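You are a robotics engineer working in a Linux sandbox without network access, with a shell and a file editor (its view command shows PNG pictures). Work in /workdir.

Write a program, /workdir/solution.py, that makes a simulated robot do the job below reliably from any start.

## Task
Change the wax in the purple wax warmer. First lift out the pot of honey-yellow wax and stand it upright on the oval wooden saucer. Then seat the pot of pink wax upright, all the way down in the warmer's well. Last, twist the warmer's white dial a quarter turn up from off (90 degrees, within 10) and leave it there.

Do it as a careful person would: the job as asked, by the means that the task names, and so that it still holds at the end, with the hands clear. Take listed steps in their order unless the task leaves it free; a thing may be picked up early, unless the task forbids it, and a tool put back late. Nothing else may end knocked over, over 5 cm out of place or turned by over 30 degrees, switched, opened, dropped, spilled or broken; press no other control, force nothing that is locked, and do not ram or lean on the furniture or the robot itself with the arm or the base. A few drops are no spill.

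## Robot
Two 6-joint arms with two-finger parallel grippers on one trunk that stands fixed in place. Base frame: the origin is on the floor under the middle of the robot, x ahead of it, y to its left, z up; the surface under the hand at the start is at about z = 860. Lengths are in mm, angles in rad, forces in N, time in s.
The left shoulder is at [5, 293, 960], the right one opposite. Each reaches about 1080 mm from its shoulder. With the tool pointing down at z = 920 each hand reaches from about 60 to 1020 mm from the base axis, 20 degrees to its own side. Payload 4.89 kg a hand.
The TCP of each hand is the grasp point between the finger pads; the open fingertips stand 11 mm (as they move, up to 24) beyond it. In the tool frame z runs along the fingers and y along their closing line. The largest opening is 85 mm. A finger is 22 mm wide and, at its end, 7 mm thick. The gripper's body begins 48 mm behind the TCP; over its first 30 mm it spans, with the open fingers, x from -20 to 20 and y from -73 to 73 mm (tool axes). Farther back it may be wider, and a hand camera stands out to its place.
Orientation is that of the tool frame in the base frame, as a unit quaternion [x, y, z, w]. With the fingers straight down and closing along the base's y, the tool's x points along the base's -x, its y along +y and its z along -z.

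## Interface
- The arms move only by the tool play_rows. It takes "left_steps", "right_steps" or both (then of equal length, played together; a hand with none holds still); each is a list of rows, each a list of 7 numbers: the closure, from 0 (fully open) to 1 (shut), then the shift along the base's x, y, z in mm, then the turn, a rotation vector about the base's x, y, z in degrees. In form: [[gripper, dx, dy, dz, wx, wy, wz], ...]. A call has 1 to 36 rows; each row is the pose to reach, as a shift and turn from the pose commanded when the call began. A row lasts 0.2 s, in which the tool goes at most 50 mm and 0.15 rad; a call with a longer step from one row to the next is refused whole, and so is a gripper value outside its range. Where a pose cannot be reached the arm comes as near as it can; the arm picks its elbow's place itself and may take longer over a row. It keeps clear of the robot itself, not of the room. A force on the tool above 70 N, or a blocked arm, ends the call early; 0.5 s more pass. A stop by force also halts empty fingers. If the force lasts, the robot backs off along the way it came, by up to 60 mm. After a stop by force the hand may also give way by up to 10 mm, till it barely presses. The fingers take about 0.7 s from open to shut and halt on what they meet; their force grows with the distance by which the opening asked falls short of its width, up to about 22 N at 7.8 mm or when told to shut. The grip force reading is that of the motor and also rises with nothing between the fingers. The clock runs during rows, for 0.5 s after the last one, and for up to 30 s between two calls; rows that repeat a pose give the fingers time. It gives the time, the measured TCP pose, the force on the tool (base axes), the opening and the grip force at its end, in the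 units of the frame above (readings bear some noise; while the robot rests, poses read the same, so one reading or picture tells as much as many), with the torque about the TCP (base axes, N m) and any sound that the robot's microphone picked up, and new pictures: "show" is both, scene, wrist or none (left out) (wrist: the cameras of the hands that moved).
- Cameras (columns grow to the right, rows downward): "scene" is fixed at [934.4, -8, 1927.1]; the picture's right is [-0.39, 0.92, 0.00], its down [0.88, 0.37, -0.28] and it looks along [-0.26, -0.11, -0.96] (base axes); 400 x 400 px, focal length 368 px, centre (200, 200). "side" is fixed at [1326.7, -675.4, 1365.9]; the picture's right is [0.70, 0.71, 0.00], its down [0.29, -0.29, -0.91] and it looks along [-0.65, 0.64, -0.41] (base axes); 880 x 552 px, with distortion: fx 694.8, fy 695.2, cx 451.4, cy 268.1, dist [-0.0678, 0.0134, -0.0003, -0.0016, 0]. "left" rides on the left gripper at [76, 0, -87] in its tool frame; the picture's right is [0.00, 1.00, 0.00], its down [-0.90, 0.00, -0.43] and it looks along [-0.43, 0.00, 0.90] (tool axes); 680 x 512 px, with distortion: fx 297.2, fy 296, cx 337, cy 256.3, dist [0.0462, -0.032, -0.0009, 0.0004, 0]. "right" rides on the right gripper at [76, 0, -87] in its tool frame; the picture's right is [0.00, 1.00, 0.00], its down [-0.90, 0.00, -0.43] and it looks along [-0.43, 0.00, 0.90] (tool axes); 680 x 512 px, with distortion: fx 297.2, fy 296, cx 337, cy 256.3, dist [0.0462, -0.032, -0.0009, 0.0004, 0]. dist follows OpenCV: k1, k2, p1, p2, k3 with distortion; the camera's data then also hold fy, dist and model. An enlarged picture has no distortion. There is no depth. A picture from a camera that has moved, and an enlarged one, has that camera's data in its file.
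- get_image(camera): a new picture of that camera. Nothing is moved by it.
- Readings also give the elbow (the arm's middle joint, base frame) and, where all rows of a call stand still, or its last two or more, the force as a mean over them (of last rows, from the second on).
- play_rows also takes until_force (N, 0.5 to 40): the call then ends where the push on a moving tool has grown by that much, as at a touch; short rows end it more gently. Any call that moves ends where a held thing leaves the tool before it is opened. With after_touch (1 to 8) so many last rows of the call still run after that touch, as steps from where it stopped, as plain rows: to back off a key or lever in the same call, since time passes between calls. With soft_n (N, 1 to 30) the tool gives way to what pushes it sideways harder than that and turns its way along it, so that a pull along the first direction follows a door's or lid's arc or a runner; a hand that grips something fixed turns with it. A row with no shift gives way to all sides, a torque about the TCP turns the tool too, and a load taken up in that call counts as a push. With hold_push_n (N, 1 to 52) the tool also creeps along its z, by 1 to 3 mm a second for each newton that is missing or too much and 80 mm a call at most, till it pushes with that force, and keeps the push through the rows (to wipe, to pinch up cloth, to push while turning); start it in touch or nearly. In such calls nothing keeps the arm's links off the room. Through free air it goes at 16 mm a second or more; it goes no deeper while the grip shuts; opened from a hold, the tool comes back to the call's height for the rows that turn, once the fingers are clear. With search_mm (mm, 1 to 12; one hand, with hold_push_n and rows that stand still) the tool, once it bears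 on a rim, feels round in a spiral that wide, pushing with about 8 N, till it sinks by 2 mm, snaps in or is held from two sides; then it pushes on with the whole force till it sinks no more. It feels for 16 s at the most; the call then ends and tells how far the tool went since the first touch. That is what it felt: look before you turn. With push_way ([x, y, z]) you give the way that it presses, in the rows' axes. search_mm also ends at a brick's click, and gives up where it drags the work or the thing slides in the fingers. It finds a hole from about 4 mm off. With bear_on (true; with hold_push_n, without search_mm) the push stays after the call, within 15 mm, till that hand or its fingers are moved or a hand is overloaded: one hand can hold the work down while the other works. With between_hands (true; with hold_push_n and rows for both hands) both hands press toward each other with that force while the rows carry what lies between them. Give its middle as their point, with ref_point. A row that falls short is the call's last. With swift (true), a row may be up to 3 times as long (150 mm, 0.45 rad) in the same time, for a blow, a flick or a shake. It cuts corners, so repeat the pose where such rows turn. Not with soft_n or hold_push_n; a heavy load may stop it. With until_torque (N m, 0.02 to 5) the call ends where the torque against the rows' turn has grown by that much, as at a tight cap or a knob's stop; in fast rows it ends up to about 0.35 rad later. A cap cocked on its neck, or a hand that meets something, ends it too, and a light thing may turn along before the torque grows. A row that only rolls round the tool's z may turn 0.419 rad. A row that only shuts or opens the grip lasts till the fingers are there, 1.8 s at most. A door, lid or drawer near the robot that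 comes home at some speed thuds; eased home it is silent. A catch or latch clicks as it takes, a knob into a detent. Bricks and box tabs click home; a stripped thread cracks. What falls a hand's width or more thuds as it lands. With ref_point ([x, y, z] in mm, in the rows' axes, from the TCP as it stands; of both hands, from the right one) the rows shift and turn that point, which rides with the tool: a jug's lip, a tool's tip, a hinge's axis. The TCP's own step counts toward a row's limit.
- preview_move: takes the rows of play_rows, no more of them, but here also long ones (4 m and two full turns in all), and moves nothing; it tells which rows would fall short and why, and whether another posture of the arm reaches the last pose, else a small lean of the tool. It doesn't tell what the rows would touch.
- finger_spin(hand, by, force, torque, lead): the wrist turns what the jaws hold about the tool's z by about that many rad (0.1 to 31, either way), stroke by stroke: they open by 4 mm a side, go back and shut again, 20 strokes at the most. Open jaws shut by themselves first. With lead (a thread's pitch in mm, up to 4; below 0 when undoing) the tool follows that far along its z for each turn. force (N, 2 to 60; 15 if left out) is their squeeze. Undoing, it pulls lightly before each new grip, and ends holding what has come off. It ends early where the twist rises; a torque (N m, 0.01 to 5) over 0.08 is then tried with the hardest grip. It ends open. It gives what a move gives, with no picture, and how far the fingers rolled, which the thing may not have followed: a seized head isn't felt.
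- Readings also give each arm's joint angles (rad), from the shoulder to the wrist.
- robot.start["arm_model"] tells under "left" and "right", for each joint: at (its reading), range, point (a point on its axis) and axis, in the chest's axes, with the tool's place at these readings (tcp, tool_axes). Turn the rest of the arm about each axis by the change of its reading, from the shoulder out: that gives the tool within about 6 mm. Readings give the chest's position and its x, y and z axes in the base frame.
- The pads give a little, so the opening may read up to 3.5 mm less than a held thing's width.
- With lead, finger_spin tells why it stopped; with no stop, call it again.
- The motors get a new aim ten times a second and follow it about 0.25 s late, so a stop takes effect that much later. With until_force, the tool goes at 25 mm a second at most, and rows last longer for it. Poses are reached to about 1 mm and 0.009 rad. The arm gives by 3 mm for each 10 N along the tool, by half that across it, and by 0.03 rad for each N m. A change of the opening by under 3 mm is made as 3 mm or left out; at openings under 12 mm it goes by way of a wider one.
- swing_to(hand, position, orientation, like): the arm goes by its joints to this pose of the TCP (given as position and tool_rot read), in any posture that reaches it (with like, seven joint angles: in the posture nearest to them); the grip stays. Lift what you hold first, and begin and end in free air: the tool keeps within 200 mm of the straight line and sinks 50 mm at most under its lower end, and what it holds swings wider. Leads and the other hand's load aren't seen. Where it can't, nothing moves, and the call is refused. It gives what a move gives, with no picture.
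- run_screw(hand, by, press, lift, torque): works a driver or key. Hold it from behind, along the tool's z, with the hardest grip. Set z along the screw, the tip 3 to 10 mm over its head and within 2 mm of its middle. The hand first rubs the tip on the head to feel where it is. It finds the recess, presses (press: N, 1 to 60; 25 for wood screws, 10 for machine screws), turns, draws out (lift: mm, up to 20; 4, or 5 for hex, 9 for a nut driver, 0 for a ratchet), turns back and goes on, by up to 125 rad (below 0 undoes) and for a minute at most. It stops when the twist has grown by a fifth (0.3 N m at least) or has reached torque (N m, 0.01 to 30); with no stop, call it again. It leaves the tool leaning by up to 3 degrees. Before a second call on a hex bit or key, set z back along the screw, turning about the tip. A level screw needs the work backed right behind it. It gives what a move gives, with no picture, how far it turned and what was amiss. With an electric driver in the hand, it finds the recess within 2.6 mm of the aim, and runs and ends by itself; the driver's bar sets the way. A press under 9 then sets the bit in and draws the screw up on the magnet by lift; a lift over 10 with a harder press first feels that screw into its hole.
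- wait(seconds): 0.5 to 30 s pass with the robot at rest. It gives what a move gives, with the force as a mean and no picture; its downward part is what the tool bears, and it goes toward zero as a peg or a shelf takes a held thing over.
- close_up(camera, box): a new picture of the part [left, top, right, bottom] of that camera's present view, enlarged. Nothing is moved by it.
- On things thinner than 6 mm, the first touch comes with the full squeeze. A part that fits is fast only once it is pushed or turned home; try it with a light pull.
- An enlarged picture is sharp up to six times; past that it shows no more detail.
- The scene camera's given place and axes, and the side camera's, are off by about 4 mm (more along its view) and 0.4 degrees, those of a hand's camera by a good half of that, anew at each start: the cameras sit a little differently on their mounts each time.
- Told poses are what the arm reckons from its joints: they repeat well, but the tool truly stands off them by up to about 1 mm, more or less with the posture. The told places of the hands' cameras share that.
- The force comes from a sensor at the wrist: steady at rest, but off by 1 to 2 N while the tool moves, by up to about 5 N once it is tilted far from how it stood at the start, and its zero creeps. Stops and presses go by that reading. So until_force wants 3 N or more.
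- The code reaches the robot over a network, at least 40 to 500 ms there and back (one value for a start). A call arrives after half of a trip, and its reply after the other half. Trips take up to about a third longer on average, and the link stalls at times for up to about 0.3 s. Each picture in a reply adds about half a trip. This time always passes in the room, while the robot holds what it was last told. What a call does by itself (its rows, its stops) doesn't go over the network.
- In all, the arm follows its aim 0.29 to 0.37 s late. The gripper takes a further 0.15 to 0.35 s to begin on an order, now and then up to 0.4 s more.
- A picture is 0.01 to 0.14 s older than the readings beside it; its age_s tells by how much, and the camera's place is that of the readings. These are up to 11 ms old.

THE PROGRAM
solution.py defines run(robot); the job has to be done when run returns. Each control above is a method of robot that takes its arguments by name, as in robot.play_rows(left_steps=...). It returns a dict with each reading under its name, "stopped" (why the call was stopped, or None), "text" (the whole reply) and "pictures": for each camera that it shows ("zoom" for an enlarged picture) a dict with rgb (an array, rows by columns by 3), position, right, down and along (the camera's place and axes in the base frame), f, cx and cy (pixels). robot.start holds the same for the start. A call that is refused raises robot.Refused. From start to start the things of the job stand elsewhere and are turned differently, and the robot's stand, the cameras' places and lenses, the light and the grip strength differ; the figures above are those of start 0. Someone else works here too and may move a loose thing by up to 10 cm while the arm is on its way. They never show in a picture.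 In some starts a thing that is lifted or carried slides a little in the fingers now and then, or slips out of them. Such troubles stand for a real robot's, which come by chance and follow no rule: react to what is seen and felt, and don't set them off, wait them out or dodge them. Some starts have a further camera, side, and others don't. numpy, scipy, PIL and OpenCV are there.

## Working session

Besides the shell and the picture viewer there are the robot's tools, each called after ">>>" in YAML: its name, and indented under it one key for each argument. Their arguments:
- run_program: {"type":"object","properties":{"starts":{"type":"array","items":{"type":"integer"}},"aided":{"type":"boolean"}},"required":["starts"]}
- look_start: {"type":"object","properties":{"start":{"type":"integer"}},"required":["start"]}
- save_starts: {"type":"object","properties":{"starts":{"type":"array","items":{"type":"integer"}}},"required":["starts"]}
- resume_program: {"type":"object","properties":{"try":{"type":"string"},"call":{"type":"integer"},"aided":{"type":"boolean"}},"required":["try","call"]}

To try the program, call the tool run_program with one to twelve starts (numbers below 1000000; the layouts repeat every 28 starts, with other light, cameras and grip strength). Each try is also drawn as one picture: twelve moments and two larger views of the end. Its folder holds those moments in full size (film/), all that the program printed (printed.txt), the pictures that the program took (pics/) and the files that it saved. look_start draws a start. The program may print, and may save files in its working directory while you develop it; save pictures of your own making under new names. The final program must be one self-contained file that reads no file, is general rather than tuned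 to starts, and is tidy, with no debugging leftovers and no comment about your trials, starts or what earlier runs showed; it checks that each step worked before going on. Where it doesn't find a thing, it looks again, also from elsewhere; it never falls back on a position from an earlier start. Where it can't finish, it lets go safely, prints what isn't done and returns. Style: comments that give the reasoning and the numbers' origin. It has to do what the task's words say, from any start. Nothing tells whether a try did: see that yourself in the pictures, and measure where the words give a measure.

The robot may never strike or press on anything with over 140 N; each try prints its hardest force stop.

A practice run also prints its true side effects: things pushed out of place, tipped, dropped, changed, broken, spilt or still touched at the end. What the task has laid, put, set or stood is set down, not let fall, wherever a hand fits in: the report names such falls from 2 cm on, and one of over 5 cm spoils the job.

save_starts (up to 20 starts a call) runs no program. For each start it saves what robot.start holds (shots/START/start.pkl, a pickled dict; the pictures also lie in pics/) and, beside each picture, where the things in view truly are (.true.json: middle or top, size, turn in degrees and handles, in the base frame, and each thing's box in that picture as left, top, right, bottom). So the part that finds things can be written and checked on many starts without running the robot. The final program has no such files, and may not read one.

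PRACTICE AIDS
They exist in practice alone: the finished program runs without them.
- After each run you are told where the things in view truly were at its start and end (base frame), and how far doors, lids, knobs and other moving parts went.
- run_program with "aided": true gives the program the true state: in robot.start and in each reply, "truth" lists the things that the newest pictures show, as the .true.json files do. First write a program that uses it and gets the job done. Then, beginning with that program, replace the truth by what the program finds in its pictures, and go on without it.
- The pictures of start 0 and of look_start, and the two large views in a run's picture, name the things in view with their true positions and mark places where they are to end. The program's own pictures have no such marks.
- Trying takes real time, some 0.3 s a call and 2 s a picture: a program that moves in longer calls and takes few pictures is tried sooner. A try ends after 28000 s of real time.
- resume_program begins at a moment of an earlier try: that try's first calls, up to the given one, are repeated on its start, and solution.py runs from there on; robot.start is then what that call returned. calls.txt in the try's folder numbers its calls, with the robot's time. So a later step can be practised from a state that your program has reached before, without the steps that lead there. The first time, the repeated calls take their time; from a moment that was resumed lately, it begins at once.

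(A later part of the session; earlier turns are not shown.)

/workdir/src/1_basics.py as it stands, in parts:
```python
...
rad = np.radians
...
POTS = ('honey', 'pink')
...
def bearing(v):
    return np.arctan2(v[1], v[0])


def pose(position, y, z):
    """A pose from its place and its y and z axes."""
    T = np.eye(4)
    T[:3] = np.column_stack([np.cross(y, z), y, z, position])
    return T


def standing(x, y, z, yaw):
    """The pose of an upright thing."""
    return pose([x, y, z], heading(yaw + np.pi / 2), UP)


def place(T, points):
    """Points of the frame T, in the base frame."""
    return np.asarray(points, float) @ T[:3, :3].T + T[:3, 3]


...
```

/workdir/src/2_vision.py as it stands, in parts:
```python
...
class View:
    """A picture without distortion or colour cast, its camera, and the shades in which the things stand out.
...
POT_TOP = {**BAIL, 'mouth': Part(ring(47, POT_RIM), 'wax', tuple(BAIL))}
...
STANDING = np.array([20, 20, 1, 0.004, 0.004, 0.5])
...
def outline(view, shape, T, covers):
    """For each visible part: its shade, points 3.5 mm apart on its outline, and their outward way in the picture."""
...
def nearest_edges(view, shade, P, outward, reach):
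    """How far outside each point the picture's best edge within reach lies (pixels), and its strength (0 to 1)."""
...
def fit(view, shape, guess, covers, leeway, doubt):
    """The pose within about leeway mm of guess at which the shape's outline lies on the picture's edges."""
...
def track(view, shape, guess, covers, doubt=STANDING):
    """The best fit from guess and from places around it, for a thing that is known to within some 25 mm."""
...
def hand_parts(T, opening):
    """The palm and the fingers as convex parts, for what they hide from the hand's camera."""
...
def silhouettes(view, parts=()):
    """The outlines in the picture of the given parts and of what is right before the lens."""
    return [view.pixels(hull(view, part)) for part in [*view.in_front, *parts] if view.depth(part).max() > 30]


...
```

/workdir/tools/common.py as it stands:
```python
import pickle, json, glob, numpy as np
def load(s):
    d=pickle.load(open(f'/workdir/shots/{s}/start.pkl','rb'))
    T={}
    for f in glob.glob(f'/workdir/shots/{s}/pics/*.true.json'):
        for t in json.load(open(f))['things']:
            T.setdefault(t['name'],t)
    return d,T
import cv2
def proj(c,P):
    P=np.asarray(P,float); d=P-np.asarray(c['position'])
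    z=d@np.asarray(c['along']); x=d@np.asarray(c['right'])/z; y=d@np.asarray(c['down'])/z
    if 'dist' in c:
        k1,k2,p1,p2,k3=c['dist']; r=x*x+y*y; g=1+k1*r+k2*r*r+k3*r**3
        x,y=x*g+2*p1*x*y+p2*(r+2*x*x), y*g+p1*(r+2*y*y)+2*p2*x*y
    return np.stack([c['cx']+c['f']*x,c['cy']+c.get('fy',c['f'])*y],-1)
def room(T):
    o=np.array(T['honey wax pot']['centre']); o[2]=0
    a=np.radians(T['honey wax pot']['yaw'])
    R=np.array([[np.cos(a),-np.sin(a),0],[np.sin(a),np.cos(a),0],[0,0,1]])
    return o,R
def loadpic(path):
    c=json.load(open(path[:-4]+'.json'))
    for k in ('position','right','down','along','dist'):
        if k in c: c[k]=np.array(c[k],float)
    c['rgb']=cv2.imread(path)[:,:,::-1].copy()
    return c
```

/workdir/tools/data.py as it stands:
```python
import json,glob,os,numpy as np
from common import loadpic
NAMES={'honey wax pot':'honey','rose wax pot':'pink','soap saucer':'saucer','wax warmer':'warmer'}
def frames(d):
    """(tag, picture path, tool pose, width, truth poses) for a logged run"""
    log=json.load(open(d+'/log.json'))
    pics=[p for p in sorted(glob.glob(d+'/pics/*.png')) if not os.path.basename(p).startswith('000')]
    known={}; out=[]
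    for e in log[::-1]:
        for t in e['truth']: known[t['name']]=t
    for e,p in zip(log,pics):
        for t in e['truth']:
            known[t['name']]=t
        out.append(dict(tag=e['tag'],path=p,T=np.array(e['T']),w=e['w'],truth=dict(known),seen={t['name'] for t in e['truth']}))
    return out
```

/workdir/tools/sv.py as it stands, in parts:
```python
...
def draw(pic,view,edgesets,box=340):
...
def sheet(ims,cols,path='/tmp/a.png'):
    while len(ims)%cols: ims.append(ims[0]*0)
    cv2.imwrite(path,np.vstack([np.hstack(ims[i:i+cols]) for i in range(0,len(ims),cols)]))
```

```bash
cd /workdir; cat src/3_room.py src/4_plan.py src/5_hand.py; ls runs/013_start83 runs/013_start83/pics | head -60
```

```text
# ------------------------------------------------------------------------------------------------ arm and room

def hand_balls(opening):
    """The gripper as balls (x, y, z, radius) in the tool frame: its body, the camera, and the two fingers."""
    balls = [(0, 0, z, 42) for z in (-222, -190, -160, -130, -100)]
    balls += [(82, 0, -98, 30), (55, 0, -115, 15), (-48, 0, -115, 22)]
    half = opening / 2
    for s, x in itertools.product((-1, 1), (-7, 7)):
        balls += [(x, s * (half + 4), z, 5) for z in (-8, 6, 19)]
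        balls += [(x, s * y, z, radius) for y, z, radius in (
            (half + 11, -20, 10), (half + 23, -29, 10), (half / 2 + 42, -48, 10), (58, -70, 12), (25, -60, 20))]
    return np.array(balls, float)


class Arm:
    """Where an arm's links are for a tool pose, with elbow and wrist folded the way they are at the start."""

    WRIST_LINK, TOOL_LENGTH = 100.0, 242.0      # between the arm model's last joints, and from there to the TCP

    def __init__(self, start, side):
        model = start['arm_model'][side]
        point = np.array(model['point']) + start['chest position']
        normal = np.array(model['axis'][1])
        self.shoulder = point[0]
        self.offset = (point[5] - point[0]) @ normal
        self.upper, self.fore = (np.linalg.norm(np.cross(link, normal))
                                 for link in (point[3] - point[1], point[4] - point[3]))
        self.roll_limit = model['range'][6][1]

    def plane(self, T):
        """For tool poses T: the wrist's centre, the normal of the arm's upright plane, and the last joint's angle."""
        centre = T[:, :3, 3] - self.TOOL_LENGTH * T[:, :3, 2]
        flat = centre[:, :2] - self.shoulder[:2]
        pan = bearing(flat.T) - np.arcsin(np.clip(self.offset / np.linalg.norm(flat, axis=1), -1, 1))
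        normal = np.column_stack([-np.sin(pan), np.cos(pan), np.zeros(len(T))])
        roll = np.arctan2(np.sum(normal * T[:, :3, 0], 1), np.sum(normal * T[:, :3, 1], 1))
        return centre, normal, roll

    def posture(self, T, opening):
        """For tool poses T: the centres of balls that enclose arm and hand, their radii, and the spare reach."""
        centre, normal, roll = self.plane(T)
        out, inward, fingers = np.cross(normal, UP), np.sign(self.offset) * normal, T[:, :3, 2]
        link = unit(np.cross(fingers, normal))
        wrist = centre - self.WRIST_LINK * link - self.offset * normal
        ahead, above = np.sum((wrist - self.shoulder) * out, 1), wrist[:, 2] - self.shoulder[2]
        span = np.hypot(ahead, above)
        lean = np.arctan2(ahead, above) - np.arccos(np.clip(
            (self.upper ** 2 + span ** 2 - self.fore ** 2) / (2 * self.upper * span), -1, 1))
        elbow = self.shoulder + self.upper * (np.sin(lean)[:, None] * out + np.cos(lean)[:, None] * UP)
        # Besides the stretched arm, the folded arm, the last joint's stop and the wrist's singular pose set
        # limits; the factors turn each into something like mm.
        spare = np.min([self.upper + self.fore - span, (ahead - 170) / 2,
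                        (self.roll_limit - 0.1 - np.abs(roll)) * 100,
                        (0.9 - np.abs(np.sum(fingers * normal, 1))) * 300], axis=0)
        links = [(self.shoulder + 138 * inward, elbow + 138 * inward, 8, 60),     # ends, number of balls, radius
                 (elbow + 138 * inward, elbow + 20 * inward, 3, 60),
                 (elbow + 7 * inward, wrist + 7 * inward, 11, 43),
                 (wrist - 13 * inward, wrist + 134 * inward, 5, 44),
                 (wrist + 134 * inward - 12 * link, centre + 12 * link, 4, 44),
                 (centre - 15 * fingers, centre, 2, 44)]
        hand = hand_balls(opening)
        balls = [np.linspace(a, b, count, axis=1) for a, b, count, _ in links]
        balls.append(np.einsum('nij,kj->nki', T[:, :3, :3], hand[:, :3]) + T[:, None, :3, 3])
        radii = [np.full(count, float(radius)) for _, _, count, radius in links] + [hand[:, 3]]
        return np.concatenate(balls, axis=1), np.concatenate(radii), spare

    def sweep(self, A, B):
        """A straight way from A to B on which the last joint turns evenly, so that it stays in its range."""
        roll_a, roll_b = self.plane(np.array([A, B]))[2]
        count = int(np.ceil(max(gap(A, B)[0] / 30, gap(A, B)[1] / 0.12, abs(roll_b - roll_a) / 0.12, 1)))
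        shares = np.linspace(0, 1, count + 1)
        T = between(A, B, shares)
        T[:, :3, 2] = fingers = unit(A[:3, 2] + np.outer(shares, B[:3, 2] - A[:3, 2]))
        x = unit(np.cross(self.plane(T)[1], fingers))
        roll = (roll_a + shares * (roll_b - roll_a))[:, None]
        T[:, :3, 1] = np.cos(roll) * np.cross(fingers, x) - np.sin(roll) * x
        T[:, :3, 0] = np.cross(T[:, :3, 1], fingers)
        return T


# The rest of the workplace as boxes (x0, x1, y0, y1, z0, z1) about the warmer, measured in the scene and side
# cameras' pictures. They only tell where the arm must not go; the things of the job are always looked for.
FITTINGS = {
    'fridge': (-575, -365, -165, 115, 0, 275),
    'steamer': (-280, -160, -115, 90, 0, 225),
    'nail lamp': (125, 335, -85, 85, 0, 105),
    'mirror and bottles': (380, 900, -230, 180, 0, 340),
    'shelf': (-590, 140, 20, 180, 380, 640),
    'wall': (-2000, 2000, 130, 900, -860, 2000),
    'cup': (-256, -184, -246, -174, 0, 87),
    'jar': (-410, -350, -260, -200, 0, 50),
    'nail strips': (75, 410, -245, -185, 0, 18),
}
COUNTER_BOX = (-610, 900, -550, 180, -860, 0)

# A plan needs the least margin, and more than enough counts for nothing. The hand has to work close to the counter,
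# the warmer and the pot that it takes; those are known to a millimetre or two, so room from them counts threefold.
LEAST, ENOUGH, WELL_KNOWN = 3.0, 24.0, 3.0

# A carried pot's foot stays this far above and beside things: a slide in the fingers can let it down by 15 mm.
CARRY_GAP = 23.0
CARRY_LOW = SEATS['saucer'] + CARRY_GAP


class Solid(namedtuple('Solid', 'frame box radius bore weight', defaults=(0.0, -np.inf, 1.0))):
    """A box in a frame, widened sideways by radius (which makes a can of a line), with a round hole of radius bore."""

    def distance(self, P):
        Q = (P - self.frame[:3, 3]) @ self.frame[:3, :3]
        outside = np.maximum(np.maximum(self.box[0::2] - Q, Q - self.box[1::2]), 0)
        flat = np.hypot(outside[..., 0], outside[..., 1])
        return np.hypot(np.maximum(np.maximum(flat - self.radius, self.bore - flat), 0), outside[..., 2])


class Room:
    """What stands around the working arm, and how much room a pose of it leaves."""

    def __init__(self, things, arm, idle_arm, idle_pose):
        self.things, self.arm = things, arm
        self.frame = things['warmer']
        balls, radii, _ = idle_arm.posture(idle_pose[None], WIDE_OPEN)
        self.idle_balls, self.idle_radii = balls[0, radii >= 10], radii[radii >= 10]

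    def without(self, *names):
        """The room with these pots left out, as is right for one that is in the hand."""
        room = copy.copy(self)
        room.things = {name: T for name, T in self.things.items() if name not in names}
        return room

    def solids(self, taking=None):
        """Everything that stands on the counter; taking names the pot or dial that the fingers may reach into."""
        warmer = self.things['warmer']
        solids = [Solid(self.frame, box) for box in FITTINGS.values()]
        solids.append(Solid(warmer, (0, 0, 0, 0, 0, WARMER_TOP), WARMER_RADIUS, POT_RADIUS, WELL_KNOWN))
        if taking != 'dial':
            solids.append(Solid(warmer, (-42, 42, PANEL_FACE, -60, 0, 89), weight=WELL_KNOWN))
            solids.append(Solid(warmer, (-14, 14, DIAL_FACE, -60, 0, DIAL_HEIGHT + 14), weight=WELL_KNOWN))
        for name, T in self.things.items():
            if name == taking:
                solids.append(Solid(T, (0, 0, 0, 0, 0, POT_RIM), POT_RADIUS, POT_RADIUS - 2, WELL_KNOWN))
                solids += [Solid(T, (x, x, 0, 0, POT_RIM, BAR[2] - 5), 5, weight=WELL_KNOWN) for x in (-44, 44)]
            elif name in POTS:
                solids.append(Solid(T, (0, 0, 0, 0, 0, POT_HEIGHT), POT_RADIUS + 3))
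        return solids

    def margin(self, poses, opening, taking=None):
        """For each tool pose, the least of the arm's clearances and its spare reach."""
        balls, radii, spare = self.arm.posture(np.asarray(poses), opening)
        solids = self.solids(taking) + [Solid(self.frame, COUNTER_BOX, weight=WELL_KNOWN)]
        margins = [solid.weight * (solid.distance(balls) - radii).min(1) for solid in solids]
        large = radii >= 30
        between_arms = (np.linalg.norm(balls[:, large, None] - self.idle_balls, axis=-1)
                        - radii[large, None] - self.idle_radii)
        # The robot keeps its arms some way apart by itself, and would fall short of a pose for that.
        return np.min(margins + [spare + 5, between_arms.min((1, 2)) - 15], axis=0)

    def carry_height(self, P):
        """How high above the counter a pot's foot has to be over the points P of the counter."""
        height = np.full(P.shape[:-1], CARRY_LOW)
        for solid in self.solids():
            near = solid.distance(P) < POT_RADIUS + CARRY_GAP
            height[near] = np.maximum(height[near], solid.box[5] + CARRY_GAP)
        return np.where(Solid(self.things['warmer'], (0,) * 6).distance(P) < POT_RADIUS, WARMER_TOP + CARRY_GAP, height)

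    def near_edge(self, P):
        """Whether a pot that fell at the points P could go over the counter's edge."""
        x0, x1, y0, y1 = COUNTER_BOX[:4]
        return Solid(self.frame, (x0, x1, y0 + POT_RADIUS, y1, -1, 1)).distance(P) > 0


# ---------------------------------------------------------------------------------------------------- planning

# The bar is 6 mm thick and the dial 27. The fingers open no wider than the aim needs, because the lower finger
# has only the 30 mm between bar and rim to work in.
BAIL_OPENING, DIAL_OPENING = 17.0, 46.0

# How the bail is taken: the fingers' slope and compass direction, the side of the camera (1 or -1), and how far at
# most the fingertips reach past the bar.
Style = namedtuple('Style', 'pitch azimuth flip bite')


def bail_grasp(pot, style):
    """The tool pose with the middle of the bar as deep between the pads as it goes with the fingertips above the rim."""
    fingers = np.cos(style.pitch) * heading(style.azimuth) - np.sin(style.pitch) * UP
    T = pose(place(pot, BAR), style.flip * unit(np.cross(pot[:3, 0], fingers)), fingers)
    x, y, z = np.abs(pot[:3, 2] @ T[:3, :3])
    headroom = BAR[2] - POT_RIM - 1.5 - x * FINGER_WIDTH / 2 - y * (BAIL_OPENING / 2 + FINGER_THICKNESS)
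    return backed(T, FINGERTIP - min(style.bite, headroom / max(z, 0.01)))


def grip_depth(tool, pot):
    """How far the fingertips reach past the middle of the bar."""
    return FINGERTIP + (tool[:3, 3] - place(pot, BAR)) @ tool[:3, 2]


def viewpoint(grasp):
    """From where the hand's camera sees a whole pot past the fingers."""
    return shifted(backed(grasp, 115), 25 * UP - 25 * grasp[:3, 0])


def approach(grasp):
    """The poses that the open hand passes on its way to a bail and away from it."""
    return [viewpoint(grasp), backed(grasp, 60), backed(grasp, 30), grasp]


class Carry:
    """The way of a pot from where it is to above the point seat, in a room that no longer counts the pot."""

    def __init__(self, room, pot, seat):
        self.room, self.seat = room, seat
        # A pot that leans is lifted until its bar is over its middle, and comes upright about the bar.
        self.path = self.low_path(place(pot, BAR / 2))
        self.lift = self.path[0] + BAR - place(pot, BAR)
        self.upright = righted(shifted(pot, self.lift), BAR)

    def low_path(self, start):
        """Places of the pot's foot, on the curve that best keeps it low and away from the counter's edge."""
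        start, end = (np.array([*point[:2], COUNTER]) for point in (start, self.seat))
        span = np.linalg.norm(end - start)
        bends = (start + end) / 2 + span * np.array(list(itertools.product(*[np.linspace(-1, 1, 17)] * 2, [0])))
        s = np.linspace(0, 1, 3 + int(span / 18))[:, None]
        curves = (1 - s) ** 2 * start + 2 * s * (1 - s) * bends[:, None] + s ** 2 * end
        needed = self.room.carry_height(curves)
        # A stretch over something tall, or along the edge, counts as about seven times as long.
        toll = 1 + (needed - CARRY_LOW) / 15 + 6 * self.room.near_edge(curves)
        lengths = np.linalg.norm(np.diff(curves, axis=1), axis=-1)
        best = np.argmin(np.sum(lengths * (toll[:, 1:] + toll[:, :-1]), axis=1))
        # The pot rises one place ahead of an obstacle and sinks one place after it. At the end it hovers high
        # enough for the camera to see the saucer under it.
        padded = np.pad(needed[best], 1, mode='edge')
        height = np.max([padded[:-2], padded[1:-1], padded[2:]], axis=0)
        height[-1] = max(height[-1], self.seat[2] - COUNTER + 45)
        return curves[best] + np.outer(height, UP)

    def plan(self, load, to_beat=0.0):
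        """The merit and the pot's poses of the best carry for a pot that has the pose load in the tool frame.

        What is free is how far the pot is turned on the way. The merit is the margin, less a little for the turn.
        """
        best, grip = (to_beat, None), np.linalg.inv(load)
        for spin in rad(sorted(range(-135, 136, 15), key=abs)):
            cost = 1.5 * abs(spin)
            if ENOUGH - cost <= best[0]:
                break
            yaws = bearing(self.upright[:3, 0]) + np.linspace(0, spin, len(self.path))
            margin = min(self.room.margin(approach(standing(*self.seat, yaws[-1]) @ grip), BAIL_OPENING).min(), ENOUGH)
            if margin - cost > best[0]:
                way = np.array([standing(*point, yaw) for point, yaw in zip(self.path, yaws)])
                margin = min(margin, self.room.margin(way @ grip, 0).min())
                if margin - cost > best[0]:
                    best = (margin - cost, way)
        return best


def plan_grasp(room, name, seat):
    """The style of grasp that leaves the most room from the pick to the release at seat."""
    pot = room.things[name]
    carry = Carry(room.without(name), pot, seat)
    outward = bearing(pot[:3, 3] - room.arm.shoulder)
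    # A leaning pot calls for a wider choice. Otherwise the fingers slope by about 40 degrees: flatter, the hand's
    # body comes down on the counter; steeper, the rim keeps the bar from getting deep between the pads.
    if tilt(pot) > LEANING:
        pitches, swings, bites = range(20, 86, 8), range(-180, 180, 10), (27, 14)
    else:
        pitches, swings, bites = (35, 38, 42, 48, 56), np.arange(-90, 91, 7.5), (27,)
    picks = []
    for pitch, swing, flip, bite in itertools.product(rad(pitches), rad(swings), (1, -1), bites):
        style = Style(pitch, outward + swing, flip, bite)
        grasp = bail_grasp(pot, style)
        across = np.linalg.norm(np.cross(grasp[:3, 2], pot[:3, 0]))
        if across > 0.65 and grasp[:3, 2] @ pot[:3, 2] < 0:
            # Best is a deep grip square to the bar, pointing away from the shoulder.
            picks.append((style, grasp, 10 * across + 0.8 * grip_depth(grasp, pot) - abs(swing)))
    if not picks:
        raise Trouble(f'the bail of the {TITLES[name]} cannot be got at')
    styles, grasps, likings = zip(*picks)
    lifted = np.array([shifted(grasp, carry.lift) for grasp in grasps])
    approaches = room.margin([T for grasp in grasps for T in approach(grasp)], BAIL_OPENING, name)
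    margins = np.minimum(approaches.reshape(len(picks), -1).min(1), np.minimum(carry.room.margin(lifted, 0), ENOUGH))
    order = [k for k in np.argsort(-margins - likings) if margins[k] > LEAST]
    best = (-np.inf, None)
    for k in order:
        if margins[k] + likings[k] > best[0]:
            # The pads let a lifted pot swing nearly upright under its own weight, however it was taken.
            merit, way = carry.plan(np.linalg.inv(lifted[k]) @ carry.upright, max(best[0] - likings[k], LEAST))
            if way is not None:
                best = (min(merit, margins[k]) + likings[k], styles[k])
    if best[1]:
        return best[1]
    if order and tilt(pot) > LYING - 0.3:     # it can at least be stood up, and then be taken anew
        return styles[order[0]]
    raise Trouble(f'there is no room to move the {TITLES[name]}')


def plan_nudge(room, name):
    """Two tool poses between which the shut fingers tip an upturned pot on to its side.

    Its weight is only some 6 degrees from going over the rim. The fingertips push 18 mm under its highest point,
    from 40 mm before that point to 20 mm past it, which turns it by about three times as much.
    """
    pot = room.things[name]
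    forward = -unit(pot[:3, 2] * (1, 1, 0))
    tip = pot[:3, 3] + POT_RADIUS * unit(UP - pot[2, 2] * pot[:3, 2]) - 18 * UP - 40 * forward
    options = []
    for pitch, azimuth, roll in itertools.product(rad([45, 60, 75]), rad(range(0, 360, 15)), rad(range(0, 360, 90))):
        fingers = np.cos(pitch) * heading(azimuth) - np.sin(pitch) * UP
        start = turned(pose(tip - FINGERTIP * fingers, heading(azimuth + np.pi / 2), fingers), roll * fingers, tip)
        end = shifted(start, 60 * forward)
        margin = min(room.margin([backed(start, 80), start], 0).min() + 5, room.without(name).margin([end], 0)[0])
        options.append((min(margin, ENOUGH) + 5 * fingers @ forward, margin, start, end))
    _, margin, start, end = max(options, key=lambda option: option[0])
    if margin < LEAST:
        raise Trouble(f'there is no room to tip the {TITLES[name]} over')
    return start, end


def dial_grasp(warmer, lean, roll):
    """The tool pose that holds the dial from the front and above.

    lean is the fingers' angle to the dial's axis and roll the hand's angle about it. The fingertips' near corner
    stays 4 mm off the panel and 5 mm past the axis, so that the pads close on the dial's full width.
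    """
    right, axis = warmer[:3, 0], warmer[:3, 1]
    fingers = np.cos(lean) * axis - np.sin(lean) * UP
    toward_panel = np.cos(lean) * UP + np.sin(lean) * axis
    corner = place(warmer, [0, PANEL_FACE - 4, DIAL_HEIGHT - 5])
    T = pose(corner - (FINGERTIP - 1) * fingers - FINGER_WIDTH / 2 * toward_panel, -right, fingers)
    return turned(T, roll * axis, place(warmer, DIAL_HEIGHT * UP))


def plan_stroke(room, wanted):
    """Lean, first roll and angle of a stroke that turns the dial by wanted, or by the largest part of it that has room."""
    warmer, options = room.things['warmer'], []
    fewest = int(np.ceil(abs(wanted) / rad(52)))        # the slanting hand swings too wide in a longer stroke
    for strokes, lean, middle in itertools.product((fewest, fewest + 1), rad(range(40, 66, 5)), rad(range(-40, 41, 5))):
        angle = wanted / strokes
        poses = [dial_grasp(warmer, lean, middle + share * angle) for share in (-0.5, 0, 0.5)]
        margin = room.margin(poses + [backed(T, 60) for T in poses], DIAL_OPENING, 'dial').min()
        merit = min(margin, ENOUGH) - 6 * abs(lean - rad(55)) - 3 * abs(middle) - 6 * strokes
        options.append((merit, margin, lean, middle - angle / 2, angle))
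    _, margin, *stroke = max(options)
    if margin < LEAST:
        raise Trouble('there is no room to turn the dial')
    return stroke


def plan_travel(room, start, end, opening):
    """A free way for the empty hand: straight if there is room, else by way of higher poses farther from the wall."""
    needed = min(ENOUGH, room.margin([start, end], opening).min() - 2)
    best = (-np.inf, None)
    for rise, retreat in sorted(itertools.product((0, 60, 130, 220), (0, 80, 170)), key=sum):
        level = min(start[2, 3], end[2, 3]) + rise
        first, last = (shifted(raised_to(T, max(T[2, 3], level)), -retreat * room.frame[:3, 1]) for T in (start, end))
        way = np.concatenate([along(start, first), room.arm.sweep(first, last), along(last, end)])
        margin = room.margin(way, opening).min()
        if margin > best[0]:
            best = (margin, way)
        if margin >= needed:
            break
    if best[0] < min(needed, 0):
        raise Trouble('there is no free way for the hand')
    return best[1]


# ------------------------------------------------------------------------------------------------------ moving

# Steps in mm a row, of the 50 allowed: for the empty hand, with a pot, near things, and up to a touch.
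BRISK, STEADY, SLOW, CREEP = 36.0, 28.0, 14.0, 4.0
TOUCH = 4.5             # N; the force reading wanders by 2 N while the hand moves


class Hand:
    """One arm with its gripper and camera, moved by poses."""

    def __init__(self, robot, side):
        self.robot, self.side, self.opening = robot, side, WIDE_OPEN
        self.arm = Arm(robot.start, side)
        self.note(robot.start)
        self.home = self.T
        self.mount = mount_error(View(robot.start['pictures'][side]), self.T)

    def note(self, reply):
        self.T = np.eye(4)
        self.T[:3, :3] = Rotation.from_quat(reply[self.side + '_tool_rot']).as_matrix()
        self.T[:3, 3] = reply[self.side + '_position']
        self.width = reply[self.side + '_width']

    def view(self):
        picture = self.robot.get_image(camera=self.side)['pictures'][self.side]
        return View(picture, self.T[:3, :3] @ self.mount, hand_parts(self.T, self.width))

    def play(self, poses, **options):
        """Plays one row for each pose. Returns why the robot stopped, or None."""
        rows = [[1 - self.opening / WIDE_OPEN, *(T[:3, 3] - self.T[:3, 3]),
                 *Rotation.from_matrix(T[:3, :3] @ self.T[:3, :3].T).as_rotvec(degrees=True)] for T in poses]
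        reply = self.robot.play_rows(**{self.side + '_steps': np.round(rows, 3).tolist()}, **options)
        self.note(reply)
        return reply['stopped']

    def follow(self, way, step, **options):
        """Goes through the poses, easing in and out, by at most step mm a row. Returns why it stopped, or None."""
        way = [self.T, *way]
        gaps = np.array([gap(A, B) for A, B in zip(way, way[1:])])
        # Turning is paced so that a point 300 mm from the TCP goes no faster than the TCP may.
        clock = np.r_[0, np.cumsum(np.maximum(gaps[:, 0], 300 * gaps[:, 1]) / step + 1e-6)]
        count = int(np.ceil(clock[-1])) + 2
        pace = np.minimum(np.minimum(np.arange(1, count + 1), np.arange(count, 0, -1)), 3)
        ticks = np.interp(np.cumsum(pace) / pace.sum() * clock[-1], clock, np.arange(len(way)))
        legs = np.minimum(ticks.astype(int), len(way) - 2)
        poses = np.array([between(way[k], way[k + 1], [tick - k])[0] for tick, k in zip(ticks, legs)])
        for part in np.array_split(poses, np.ceil(count / 36)):
            stopped = self.play(part, **options)
            if stopped:
                return stopped
        return None

    def move(self, way, step=BRISK):
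        """Goes through the poses in free air, and checks that it got there."""
        stopped = self.follow(way, step)
        distance, angle = gap(self.T, way[-1])
        if stopped or distance > 6 or angle > 0.04:
            raise Setback(f'the hand did not get where it should ({stopped or "it fell short"})')

    def feel(self, target):
        """Creeps toward target until it touches something. Returns by how much it fell short."""
        self.follow([target], CREEP, until_force=TOUCH)
        return gap(self.T, target)[0]

    def grip(self, opening):
        self.opening = opening
        self.play([self.T] * 2)
runs/013_start83:
calls.txt
film
film.png
frames.json
log.txt
pics
printed.txt
solution.py

runs/013_start83/pics:
000_left.json
000_left.png
000_right.json
000_right.png
000_scene.json
000_scene.png
000_side.json
000_side.png
001_scene.json
001_scene.png
002_zoom.json
002_zoom.png
003_zoom.json
003_zoom.png
004_zoom.json
004_zoom.png
005_zoom.json
005_zoom.png
008_right.json
008_right.png
009_right.json
009_right.png
010_scene.json
010_scene.png
012_right.json
012_right.png
013_right.json
013_right.png
014_scene.json
014_scene.png
016_right.json
016_right.png
017_right.json
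017_right.png
018_scene.json
018_scene.png
020_right.json
020_right.png
021_right.json
021_right.png
022_scene.json
022_scene.png
024_right.json
024_right.png
025_right.json
025_right.png
026_scene.json
026_scene.png
028_right.json
```

View /workdir/runs/013_start83/pics/008_right.png

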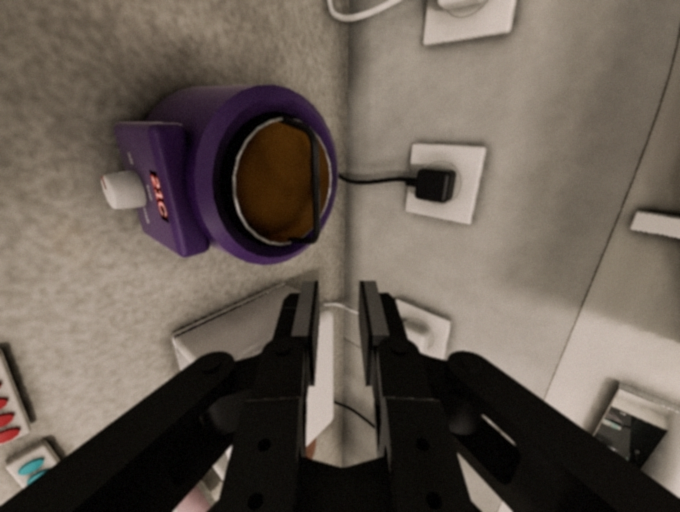

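```bash
cd /workdir; cat tools/sv.py; cat /tmp/t8.py; cat tools/log.py; cat tools/build.sh; head -c 1500 runs/013_start83/frames.json
```

```text
import sys,os,time; sys.path.insert(0,'/workdir/tools')
from common import *
from data import *
for p in os.environ.get('PARTS','1_basics 2_vision 3_room 4_plan').split(): exec(compile(open(f'/workdir/src/{p}.py').read(),p,'exec'))
def tool_pose(reply, side):
    T = np.eye(4); T[:3, :3] = Rotation.from_quat(reply[side + '_tool_rot']).as_matrix(); T[:3, 3] = reply[side + '_position']; return T
def truth_poses(tr):
    o={}
    for n,k in NAMES.items():
        t=tr.get(n)
        if not t: continue
        if k=='warmer': o[k]=shifted(standing(*t['centre'][:2],860,rad(t['yaw'])),5*heading(rad(t['yaw']+90)))
        else: o[k]=standing(*t['centre'][:2],860 if k=='saucer' else t['foot_top_z'][0],rad(t['yaw']))
    t=tr.get('wax warmer well')
    if t: o['warmer']=standing(*t['top'][:2],860,rad(t['yaw']))
    return o
def draw(pic,view,edgesets,box=340):
    rgb=cv2.cvtColor(view.hsv,cv2.COLOR_HSV2BGR); scale=2
    im=cv2.resize(np.clip(rgb,0,255).astype(np.uint8),None,fx=scale,fy=scale,interpolation=cv2.INTER_CUBIC)
    allp=[]
    for edges in edgesets:
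        for shade,P,n in edges:
            for p,m in zip((view.pixels(P)+.5)*scale-.5,n):
                cv2.circle(im,(int(round(p[0])),int(round(p[1]))),1,(0,255,0),-1); allp.append(p)
    if allp:
        allp=np.array(allp); c=(allp.min(0)+allp.max(0))/2; h=max((allp.max(0)-allp.min(0)).max()/2+20,60)
    else: c=np.array(im.shape[1::-1])/2; h=c.max()
    M=np.array([[box/2/h,0,box/2-c[0]*box/2/h],[0,box/2/h,box/2-c[1]*box/2/h]])
    return cv2.warpAffine(im,M,(box,box),flags=cv2.INTER_AREA)
def sheet(ims,cols,path='/tmp/a.png'):
    while len(ims)%cols: ims.append(ims[0]*0)
    cv2.imwrite(path,np.vstack([np.hstack(ims[i:i+cols]) for i in range(0,len(ims),cols)]))
os_=__import__('os'); os_.environ['PARTS']='1_basics 2_vision 3_room 4_plan 6_watch'
exec(open('/workdir/tools/sv.py').read())
import re
ims=[]
class R: pass
for d in sys.argv[1:]:
    log=open(d+'/log.txt').read(); fr=json.load(open(d+'/frames.json'))
    part=log[log.rindex('DROP'):]; name=part.split()[1]; n=int(part.split('view #')[1].split()[0])
    m=re.search(r'TRUTH drop %s wax pot \[(.*?)\] yaw \S+ tilt (\d+)'%('rose' if name=='pink' else 'honey'),part); c=np.array(eval(m[1]))
    ws=[p for p in sorted(glob.glob(d+'/pics/*_right.png')) if '/000_' not in p]
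    r=R(); r.start={'pictures':{k:loadpic(d+'/pics/000_%s.png'%k) for k in ('scene','side') if os.path.exists(d+'/pics/000_%s.png'%k)}}
    W=Watch(r); W.things.update({k:np.array(x) for k,x in fr[n]['things'].items()}); W.dropped.add(name)
    todo=[(ws[k],fr[k]) for k in range(n,min(n+5,len(ws)))]+[(p,None) for cam in W.cameras for p in [q for q in sorted(glob.glob(d+'/pics/*_%s.png'%cam)) if q>ws[n]][:2]]
    out=[]
    for path,f in todo:
        t0=time.time()
        if f: T=np.array(f['T']); v=View(loadpic(path),T[:3,:3]@f['mount'],hand_parts(T,f['w'])); s=W.spot(v,name)
        else: v=View(loadpic(path)); s=W.spot(v,name,W.first_views[path.split('_')[-1][:-4]])
        e=np.linalg.norm(place(s.pose,[0,0,54.5])-c)
        out.append('%s %.2f e%.0f t%.0f'%(path.split('_')[-1][:2],s.score,e,np.degrees(tilt(s.pose))))
        if not f and int(m[2])>100: ims.append(draw(None,v,[outline(v,shape_of(name,v,s.pose),s.pose,[])],200))
    print(d[5:],'tilt',m[2],' | '.join(out),'%.1fs'%(time.time()-t0),flush=True)
if ims: sheet(ims,8)


# ===== dev only: logging =====
import json as _json, time as _time
_LOG = open('log.txt', 'w')
def _log(*a):
    print(*a, file=_LOG, flush=True)
def _p(T):
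    return 'None' if T is None else '%s y%.0f t%.1f' % (np.round(T[:3, 3], 1), np.degrees(bearing(T[:3, 0])), np.degrees(tilt(T)))
_play = Hand.play
_STATE = {'t': 0}
_note = Hand.note
def _note2(self, reply):
    _note(self, reply); self.reply = reply; _STATE['t'] = reply['time_s']
Hand.note = _note2
def _play2(self, poses, **o):
    r = _play(self, poses, **o)
    _log('   t%.1f n%d %s err %.1f %.3f w%.1f F%s %s' % (self.reply['time_s'], len(poses), np.round(self.T[:3, 3], 1), *gap(self.T, poses[-1]), self.width, self.reply[self.side + '_force'], (r or '')[:110]),
         *[l for l in self.reply['text'].split('\n') if not l.startswith(('left', 'right', 'time_s', 'chest', 'stopped', 'truth'))])
    return r
Hand.play = _play2
_view = Hand.view
_FR = []
def _view2(self):
    v = _view(self)
    _FR.append(dict(side=self.side, T=self.T.tolist(), w=self.width, mount=list(self.mount), things={k: T.tolist() for k, T in _STATE.get('things', {}).items()}))
    _json.dump(_FR, open('frames.json', 'w'))
    _log('  view #%d' % (len(_FR) - 1))
    return v
Hand.view = _view2
def _wrap(cls, name, show):
    f = getattr(cls, name) if cls else globals()[name]
    def g(*a, **k):
        t0 = _time.process_time()
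        r = f(*a, **k)
        _log('  %s %s (%.1fs)' % (name, show(a, r), _time.process_time() - t0))
        return r
    setattr(cls, name, g) if cls else globals().__setitem__(name, g)
def _enter(cls, name):
    f = getattr(cls, name)
    def g(self, *a, **k):
        _STATE['things'] = self.things
        _log(name.upper(), *[x for x in a if isinstance(x, str)])
        try:
            return f(self, *a, **k)
        except Exception as e:
            _log(' !!', name, repr(e)); raise
    setattr(cls, name, g)
_wrap(Watch, 'spot', lambda a, r: '%s s%.2f %s' % (a[2], r.score, _p(r.pose)))
_wrap(Watch, 'zoom_in', lambda a, r: '%s %s %s' % (a[3], r, _p(a[0].things.get(a[3]))))
_wrap(Watch, 'see', lambda a, r: '%s %s %s' % (a[2], r, _p(a[0].things.get(a[2]))))
_wrap(None, 'search', lambda a, r: '   %s n%d s%.2f %s' % (a[1], len(a[2]), r.score, _p(r.pose)))
_wrap(None, 'fallen_pot', lambda a, r: '   %s s%.2f %s' % (a[1], r.score, _p(r.pose)))
_wrap(Watch, 'see_held', lambda a, r: '%s %s depth %.1f' % (r, _p(a[0].things[a[2]]), grip_depth(a[3], a[0].things[a[2]])))
_wrap(None, 'plan_grasp', lambda a, r: '%s %s' % (np.degrees(r[:2]).round(), r[2:]))
_wrap(None, 'plan_travel', lambda a, r: 'n%d m%.0f' % (len(r), a[0].margin(r, a[3]).min()))
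_wrap(None, 'plan_stroke', lambda a, r: np.degrees(r).round())
_wrap(Job, 'read_dial', lambda a, r: '%.1f %s' % (np.degrees(r), _p(a[0].things['warmer'])))
_wrap(Job, 'lower', lambda a, r: '%.1f' % r)
for _n in 'tip_over survey find anchor release let_go reach_for take carry seat check_seated turn_dial'.split():
    _enter(Job, _n)
#!/bin/bash
# build.sh [extra files...]  -> solution.py
cd /workdir
python - "$@" <<'P'
import glob,sys
parts=[open(f).read().strip('\n') for f in sorted(glob.glob('src/*.py'))+sys.argv[1:]]
open('solution.py','w').write('\n\n\n'.join(parts)+'\n')
P
python -m py_compile solution.py && wc -l solution.py
[{"side": "right", "T": [[-0.7182735662445641, 0.4726172877266318, 0.5106035481430173, 951.7], [0.695697109449887, 0.47793580397954166, 0.5362675630480567, -226.8], [0.009413603847003515, 0.7404122274897624, -0.6720871353078113, 1100.5], [0.0, 0.0, 0.0, 1.0]], "w": 17.3, "mount": [-2.7071561899909407, -1.4025457271048432, 2.0561594845175932], "things": {"warmer": [[0.7078232829886999, 0.7063895526259565, 0.0, 991.6896178226393], [-0.7063895526259565, 0.7078232829886999, 0.0, -148.75650238521214], [0.0, 0.0, 1.0, 860.0], [0.0, 0.0, 0.0, 1.0]], "saucer": [[0.6801547393868772, -0.7330685714785277, 0.0, 463.0723397890879], [0.7330685714785277, 0.6801547393868772, 0.0, -168.637785240124], [-0.0, 0.0, 1.0, 860.0], [0.0, 0.0, 0.0, 1.0]], "honey": [[-0.7086484837130808, -0.7055617099383664, 0.0, 992.5556780708927], [0.7055617099383664, -0.7086484837130808, 0.0, -148.87518738750407], [0.0, 0.0, 1.0, 894.0], [0.0, 0.0, 0.0, 1.0]], "pink": [[-0.5236152623794255, -0.851954844462619, 0.0, 742.1335336337263], [0.851954844462619, -0.5236152623794255, 0.0, -382.07467930187323], [0.0, 0.0, 1.0, 860.0], [0.0, 0.0, 0.0, 1.0]]}}, {"side": "right", "T": [[-0.7182735662445641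, 0.4726172877266318, 0.5106035481430173, 951.7], [0.695697109449887, 0.47793580397954166, 0.5362675630480567, -226.8], [0.009413603847003515, 0.7404122274897624, -0.6720871353078113, 1100.5], [0.0, 0.0, 0.0, 1.0]], "w": 17.3, "mount": [-2.7071561899909407, -1.4025457271048432, 2.0561594845175932], "things": {"warmer": [[0.707
```

```bash
cd /workdir; cat > /tmp/t9.py <<'E'
os_=__import__('os'); os_.environ['PARTS']='1_basics 2_vision 3_room 4_plan 6_watch'
exec(open('/workdir/tools/sv.py').read())
d='/workdir/runs/013_start83'; fr=json.load(open(d+'/frames.json'))
ws=[p for p in sorted(glob.glob(d+'/pics/*_right.png')) if '/000_' not in p]
f=fr[0]; T=np.array(f['T']); v=View(loadpic(ws[0]),T[:3,:3]@f['mount'],hand_parts(T,f['w']))
P0=np.array(f['things']['honey'])
s=track(v,POT_TOP,P0,silhouettes(v)); print(s.score,s.pose[:3,3])
for (sh,P,n) in outline(v,POT_TOP,s.pose,silhouettes(v)):
    o,st=nearest_edges(v,sh,P,n,2.5); print(sh,len(P),np.round(st,2),np.round(o,1))
a=draw(None,v,[outline(v,POT_TOP,s.pose,silhouettes(v))],500)
b=draw(None,v,[[('x',place(s.pose,np.array([[-60,0,76.],[60,0,76],[0,0,110],[0,-55,76],[0,55,76]])),np.zeros((5,2)))]],500)
b=(255*(b/255.)**0.45).astype(np.uint8)
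sheet([a,b],2)
im=loadpic(ws[0])['rgb']; print(np.percentile(im,[5,25,50,75,95]))
for p in sorted(glob.glob('/workdir/runs/00[6-9]_start*/pics/008_right.png')+glob.glob('/workdir/runs/01*_start*/pics/008_right.png')):
    im=cv2.imread(p); print(p[14:26],np.percentile(im,[5,25,50,75,95]),end='; ')
E
python /tmp/t9.py; grep -h "spot honey\|spot pink" runs/00[6-9]*/log.txt runs/01[0-3]*/log.txt | head -0
```

```text
0.6529984376868423 [ 996.74648857 -147.23018123  893.18949088]
black 45 [1.   0.43 0.69 1.   1.   1.   1.   1.   1.   1.   0.69 0.74 0.63 0.65
 0.89 1.   1.   0.99 0.88 0.84 0.99 1.   0.   0.46 0.58 0.72 0.31 0.35
 0.29 0.43 0.44 0.4  0.51 0.5  0.65 0.81 0.69 0.88 0.86 1.   1.   0.9
 0.84 1.   1.  ] [-1.4  2.   0.7  1.2  0.3  0.1  0.2  0.1  0.2  0.2  0.8  0.5  1.5  1.5
  1.5  1.   1.4  1.5  1.5  1.   0.9  1.1 -2.5  1.  -1.5  1.  -0.2 -1.
 -1.5 -1.4 -1.5 -1.  -0.2 -0.4 -1.5 -1.5 -1.5 -1.5 -1.5 -1.  -1.3 -1.3
  1.  -0.7 -1.5]
black 19 [1.   1.   1.   1.   1.   1.   1.   0.99 0.8  1.   1.   1.   1.   1.
 1.   1.   0.89 0.85 0.05] [-0.5 -0.9 -0.5 -0.3 -0.4 -0.5 -0.3 -0.3 -0.1 -0.4  0.4 -0.2 -0.3 -0.9
 -1.   0.1  0.5  0.2  2. ]
black 19 [0.73 1.   1.   1.   1.   1.   1.   1.   1.   1.   0.2  0.75 0.63 0.8
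 1.   0.73 0.51 0.57 0.71] [ 1.   1.5  0.4 -0.1  0.  -0.   0.   0.1  0.2 -0.1  2.5  2.   2.5 -2.
 -1.4 -1.  -0.1 -1.  -2.5]
wax 64 [1.   1.   1.   1.   1.   1.   1.   1.   1.   1.   1.   1.   1.   1.
 1.   1.   1.   1.   1.   1.   1.   1.   1.   1.   0.97 1.   1.   1.
 1.   1.   1.   1.   1.   1.   1.   1.   1.   1.   1.   1.   1.   1.
 1.   1.   1.   1.   1.   1.   1.   1.   1.   1.   1.   1.   1.   1.
 1.   1.   1.   1.   1.   1.   1.   1.  ] [-1.4 -1.5 -1.4 -1.5 -1.5 -1.9 -1.9 -1.5 -1.5 -1.9 -1.5 -2.  -1.5 -1.5
 -1.5 -1.5 -1.5 -1.5 -1.3 -1.4 -1.1 -0.9 -0.9 -0.3 -0.3 -0.2 -0.1  0.
 -0.6 -0.5 -0.1 -0.6 -0.6 -0.5 -0.4 -0.7 -0.4  0.1 -0.4 -0.5 -0.1 -0.6
 -0.8 -0.3 -0.3 -0.4 -0.6 -0.5 -0.1 -0.7 -0.6 -0.4 -0.7 -0.6 -0.5 -0.8
 -0.7 -0.9 -0.5 -1.  -1.5 -1.  -1.5 -1. ]
[  5.  35. 102. 136. 172.]
006_start22/ [  7.  47. 119. 154. 189.]; 007_start40/ [ 11.  43. 115. 154. 178.]; 007_start41/ [  4.  29.  86. 122. 159.]; 008_start42/ [ 11.  49. 118. 158. 192.]; 008_start44/ [  6.  35.  99. 142. 182.]; 008_start45/ [ 12.  51. 139. 184. 216.]; 008_start46/ [  6.  39. 103. 144. 186.]; 008_start47/ [  7.  35. 102. 147. 187.]; 008_start48/ [  6.  45. 107. 149. 186.]; 008_start49/ [  5.  33.  96. 136. 175.]; 008_start50/ [  7.  43.  97. 132. 162.]; 008_start51/ [  5.  34.  90. 123. 154.]; 008_start52/ [ 13.  50. 134. 187. 228.]; 010_start71/ [  8.  43. 118. 162. 198.]; 010_start72/ [ 22.  85. 186. 252. 255.]; 010_start73/ [  9.  49. 118. 167. 204.]; 010_start74/ [  9.  39. 120. 160. 200.]; 010_start75/ [  8.  44. 109. 152. 189.]; 010_start76/ [  7.  35.  89. 127. 154.]; 010_start77/ [ 11.  57. 122. 162. 198.]; 010_start78/ [ 19.  73. 144. 183. 209.]; 011_start71/ [  8.  43. 118. 162. 198.]; 011_start72/ [ 22.  85. 186. 252. 255.]; 011_start73/ [  9.  49. 118. 167. 204.]; 011_start74/ [  9.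  40. 120. 160. 200.]; 011_start75/ [  8.  44. 109. 152. 189.]; 011_start76/ [  7.  35.  89. 127. 154.]; 011_start77/ [ 11.  57. 122. 162. 198.]; 012_start72/ [ 22.  85. 185. 252. 255.]; 012_start73/ [  9.  49. 118. 167. 204.]; 012_start74/ [  9.  39. 120. 160. 200.]; 012_start76/ [  6.  32.  93. 136. 172.]; 012_start81/ [  8.  42. 122. 169. 202.]; 012_start82/ [ 10.  51. 104. 139. 166.]; 013_start74/ [  9.  39. 120. 160. 200.]; 013_start81/ [  8.  42. 121. 169. 203.]; 013_start82/ [ 10.  52. 104. 139. 166.]; 013_start83/ [  5.  35. 102. 136. 172.]; 
```

View /tmp/a.png

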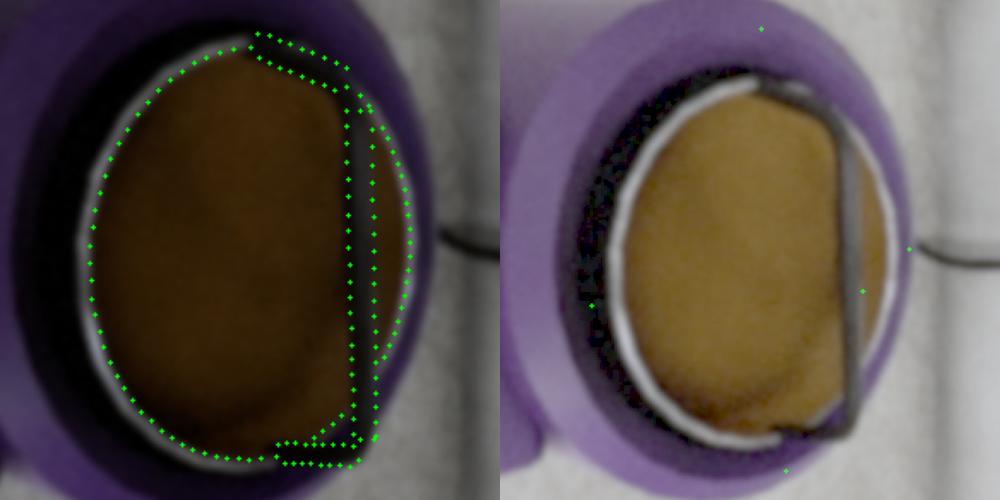

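```bash
cd /workdir; grep -n "SURE\|FOUND" src_backup1/6_watch.py; cat > /tmp/t10.py <<'E'
os_=__import__('os'); os_.environ['PARTS']='1_basics 2_vision 3_room 4_plan 6_watch'
exec(open('/workdir/tools/sv.py').read())
import re
from multiprocessing import Pool
def job(d):
    out=[]
    if not os.path.exists(d+'/frames.json'): return out
    fr=json.load(open(d+'/frames.json')); log=open(d+'/log.txt').read()
    ws=[p for p in sorted(glob.glob(d+'/pics/*_right.png')+glob.glob(d+'/pics/*_left.png')) if '/000_' not in p]
    if len(ws)!=len(fr): return out
    cut=log.index('DROP') if 'DROP' in log else len(log)
    for m in re.finditer(r'view #(\d+)\n((?:  (?:search|spot|fit|track).*\n)*)  see (honey|pink) (\w+) \[(.*?)\] y(\S+)',log[:cut]):
        n=int(m[1]); name=m[3]
        if n>3 and d.endswith('83'): break
        f=fr[n]; T=np.array(f['T']); pic=loadpic(ws[n])
        P0=standing(*np.array(m[5].split(),float),rad(float(m[6])))
        v=View(pic,T[:3,:3]@f['mount'],hand_parts(T,f['w']))
        if np.linalg.norm(v.eye-P0[:3,3])>450: continue
        rgb=cv2.cvtColor(v.hsv,cv2.COLOR_HSV2RGB); high=rgb.max(2)+25; low=rgb.min(2)+25
        res=[]
        for k in (0,0.5,1,1.5,2):
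            v.shades['black']=-2*np.log(high)-k*(high-low)/high
            s=fit(v,POT_TOP,P0,silhouettes(v),6,STANDING); res.append([s.score,*(s.pose[:3,3]-P0[:3,3]),np.degrees(bearing(s.pose[:3,0])-bearing(P0[:3,0]))])
        out.append((d[-11:],n,name,np.linalg.norm(v.eye-P0[:3,3]),P0,np.array(res)))
    return out
ds=sorted(glob.glob('/workdir/runs/00[6-9]_start*')+glob.glob('/workdir/runs/010_start*')+glob.glob('/workdir/runs/013_start8*'))
with Pool(4) as p: R=sum(p.map(job,ds),[])
import pickle; pickle.dump(R,open('/tmp/t10.pkl','wb'))
for name in POTS:
    A=np.array([r[5] for r in R if r[2]==name]); print(name,len(A))
    for k in range(5): print('  k',k/2,'score pct',np.percentile(A[:,k,0],[0,5,25,50,75]).round(2),'shift rms',np.sqrt((A[:,k,1:4]**2).mean(0)).round(2))
for r in R:
    if r[5][0,0]<0.8: print(r[:3],round(r[3]),r[5][:,0].round(2),r[5][2,1:4].round(1))
E
nproc; python /tmp/t10.py
```

```text
37:        if sighting.score < SURE:
48:        if sighting.score >= (FOUND if name == 'warmer' else SURE):     # much of the warmer's outline is in shadow
62:            if score >= FOUND and name in self.things and apart(T, self.things[name]) < 15:
64:            elif score >= 0.8 * FOUND:
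66:                if score >= (FOUND if name == 'warmer' else SURE):
84:        if score >= FOUND:
86:        return score >= FOUND
2
honey 8
  k 0.0 score pct [0.61 0.62 0.64 0.78 0.9 ] shift rms [2.9  1.09 0.77]
  k 0.5 score pct [0.65 0.66 0.68 0.79 0.9 ] shift rms [2.82 1.08 0.76]
  k 1.0 score pct [0.71 0.71 0.73 0.81 0.9 ] shift rms [2.77 1.07 0.75]
  k 1.5 score pct [0.71 0.72 0.74 0.82 0.9 ] shift rms [2.75 1.07 0.74]
  k 2.0 score pct [0.72 0.72 0.74 0.82 0.89] shift rms [2.76 1.08 0.74]
pink 0Traceback (most recent call last):
  File "/tmp/t10.py", line 31, in <module>
    for k in range(5): print('  k',k/2,'score pct',np.percentile(A[:,k,0],[0,5,25,50,75]).round(2),'shift rms',np.sqrt((A[:,k,1:4]**2).mean(0)).round(2))
                                                                 ~^^^^^^^
IndexError: too many indices for array: array is 1-dimensional, but 3 were indexed
```

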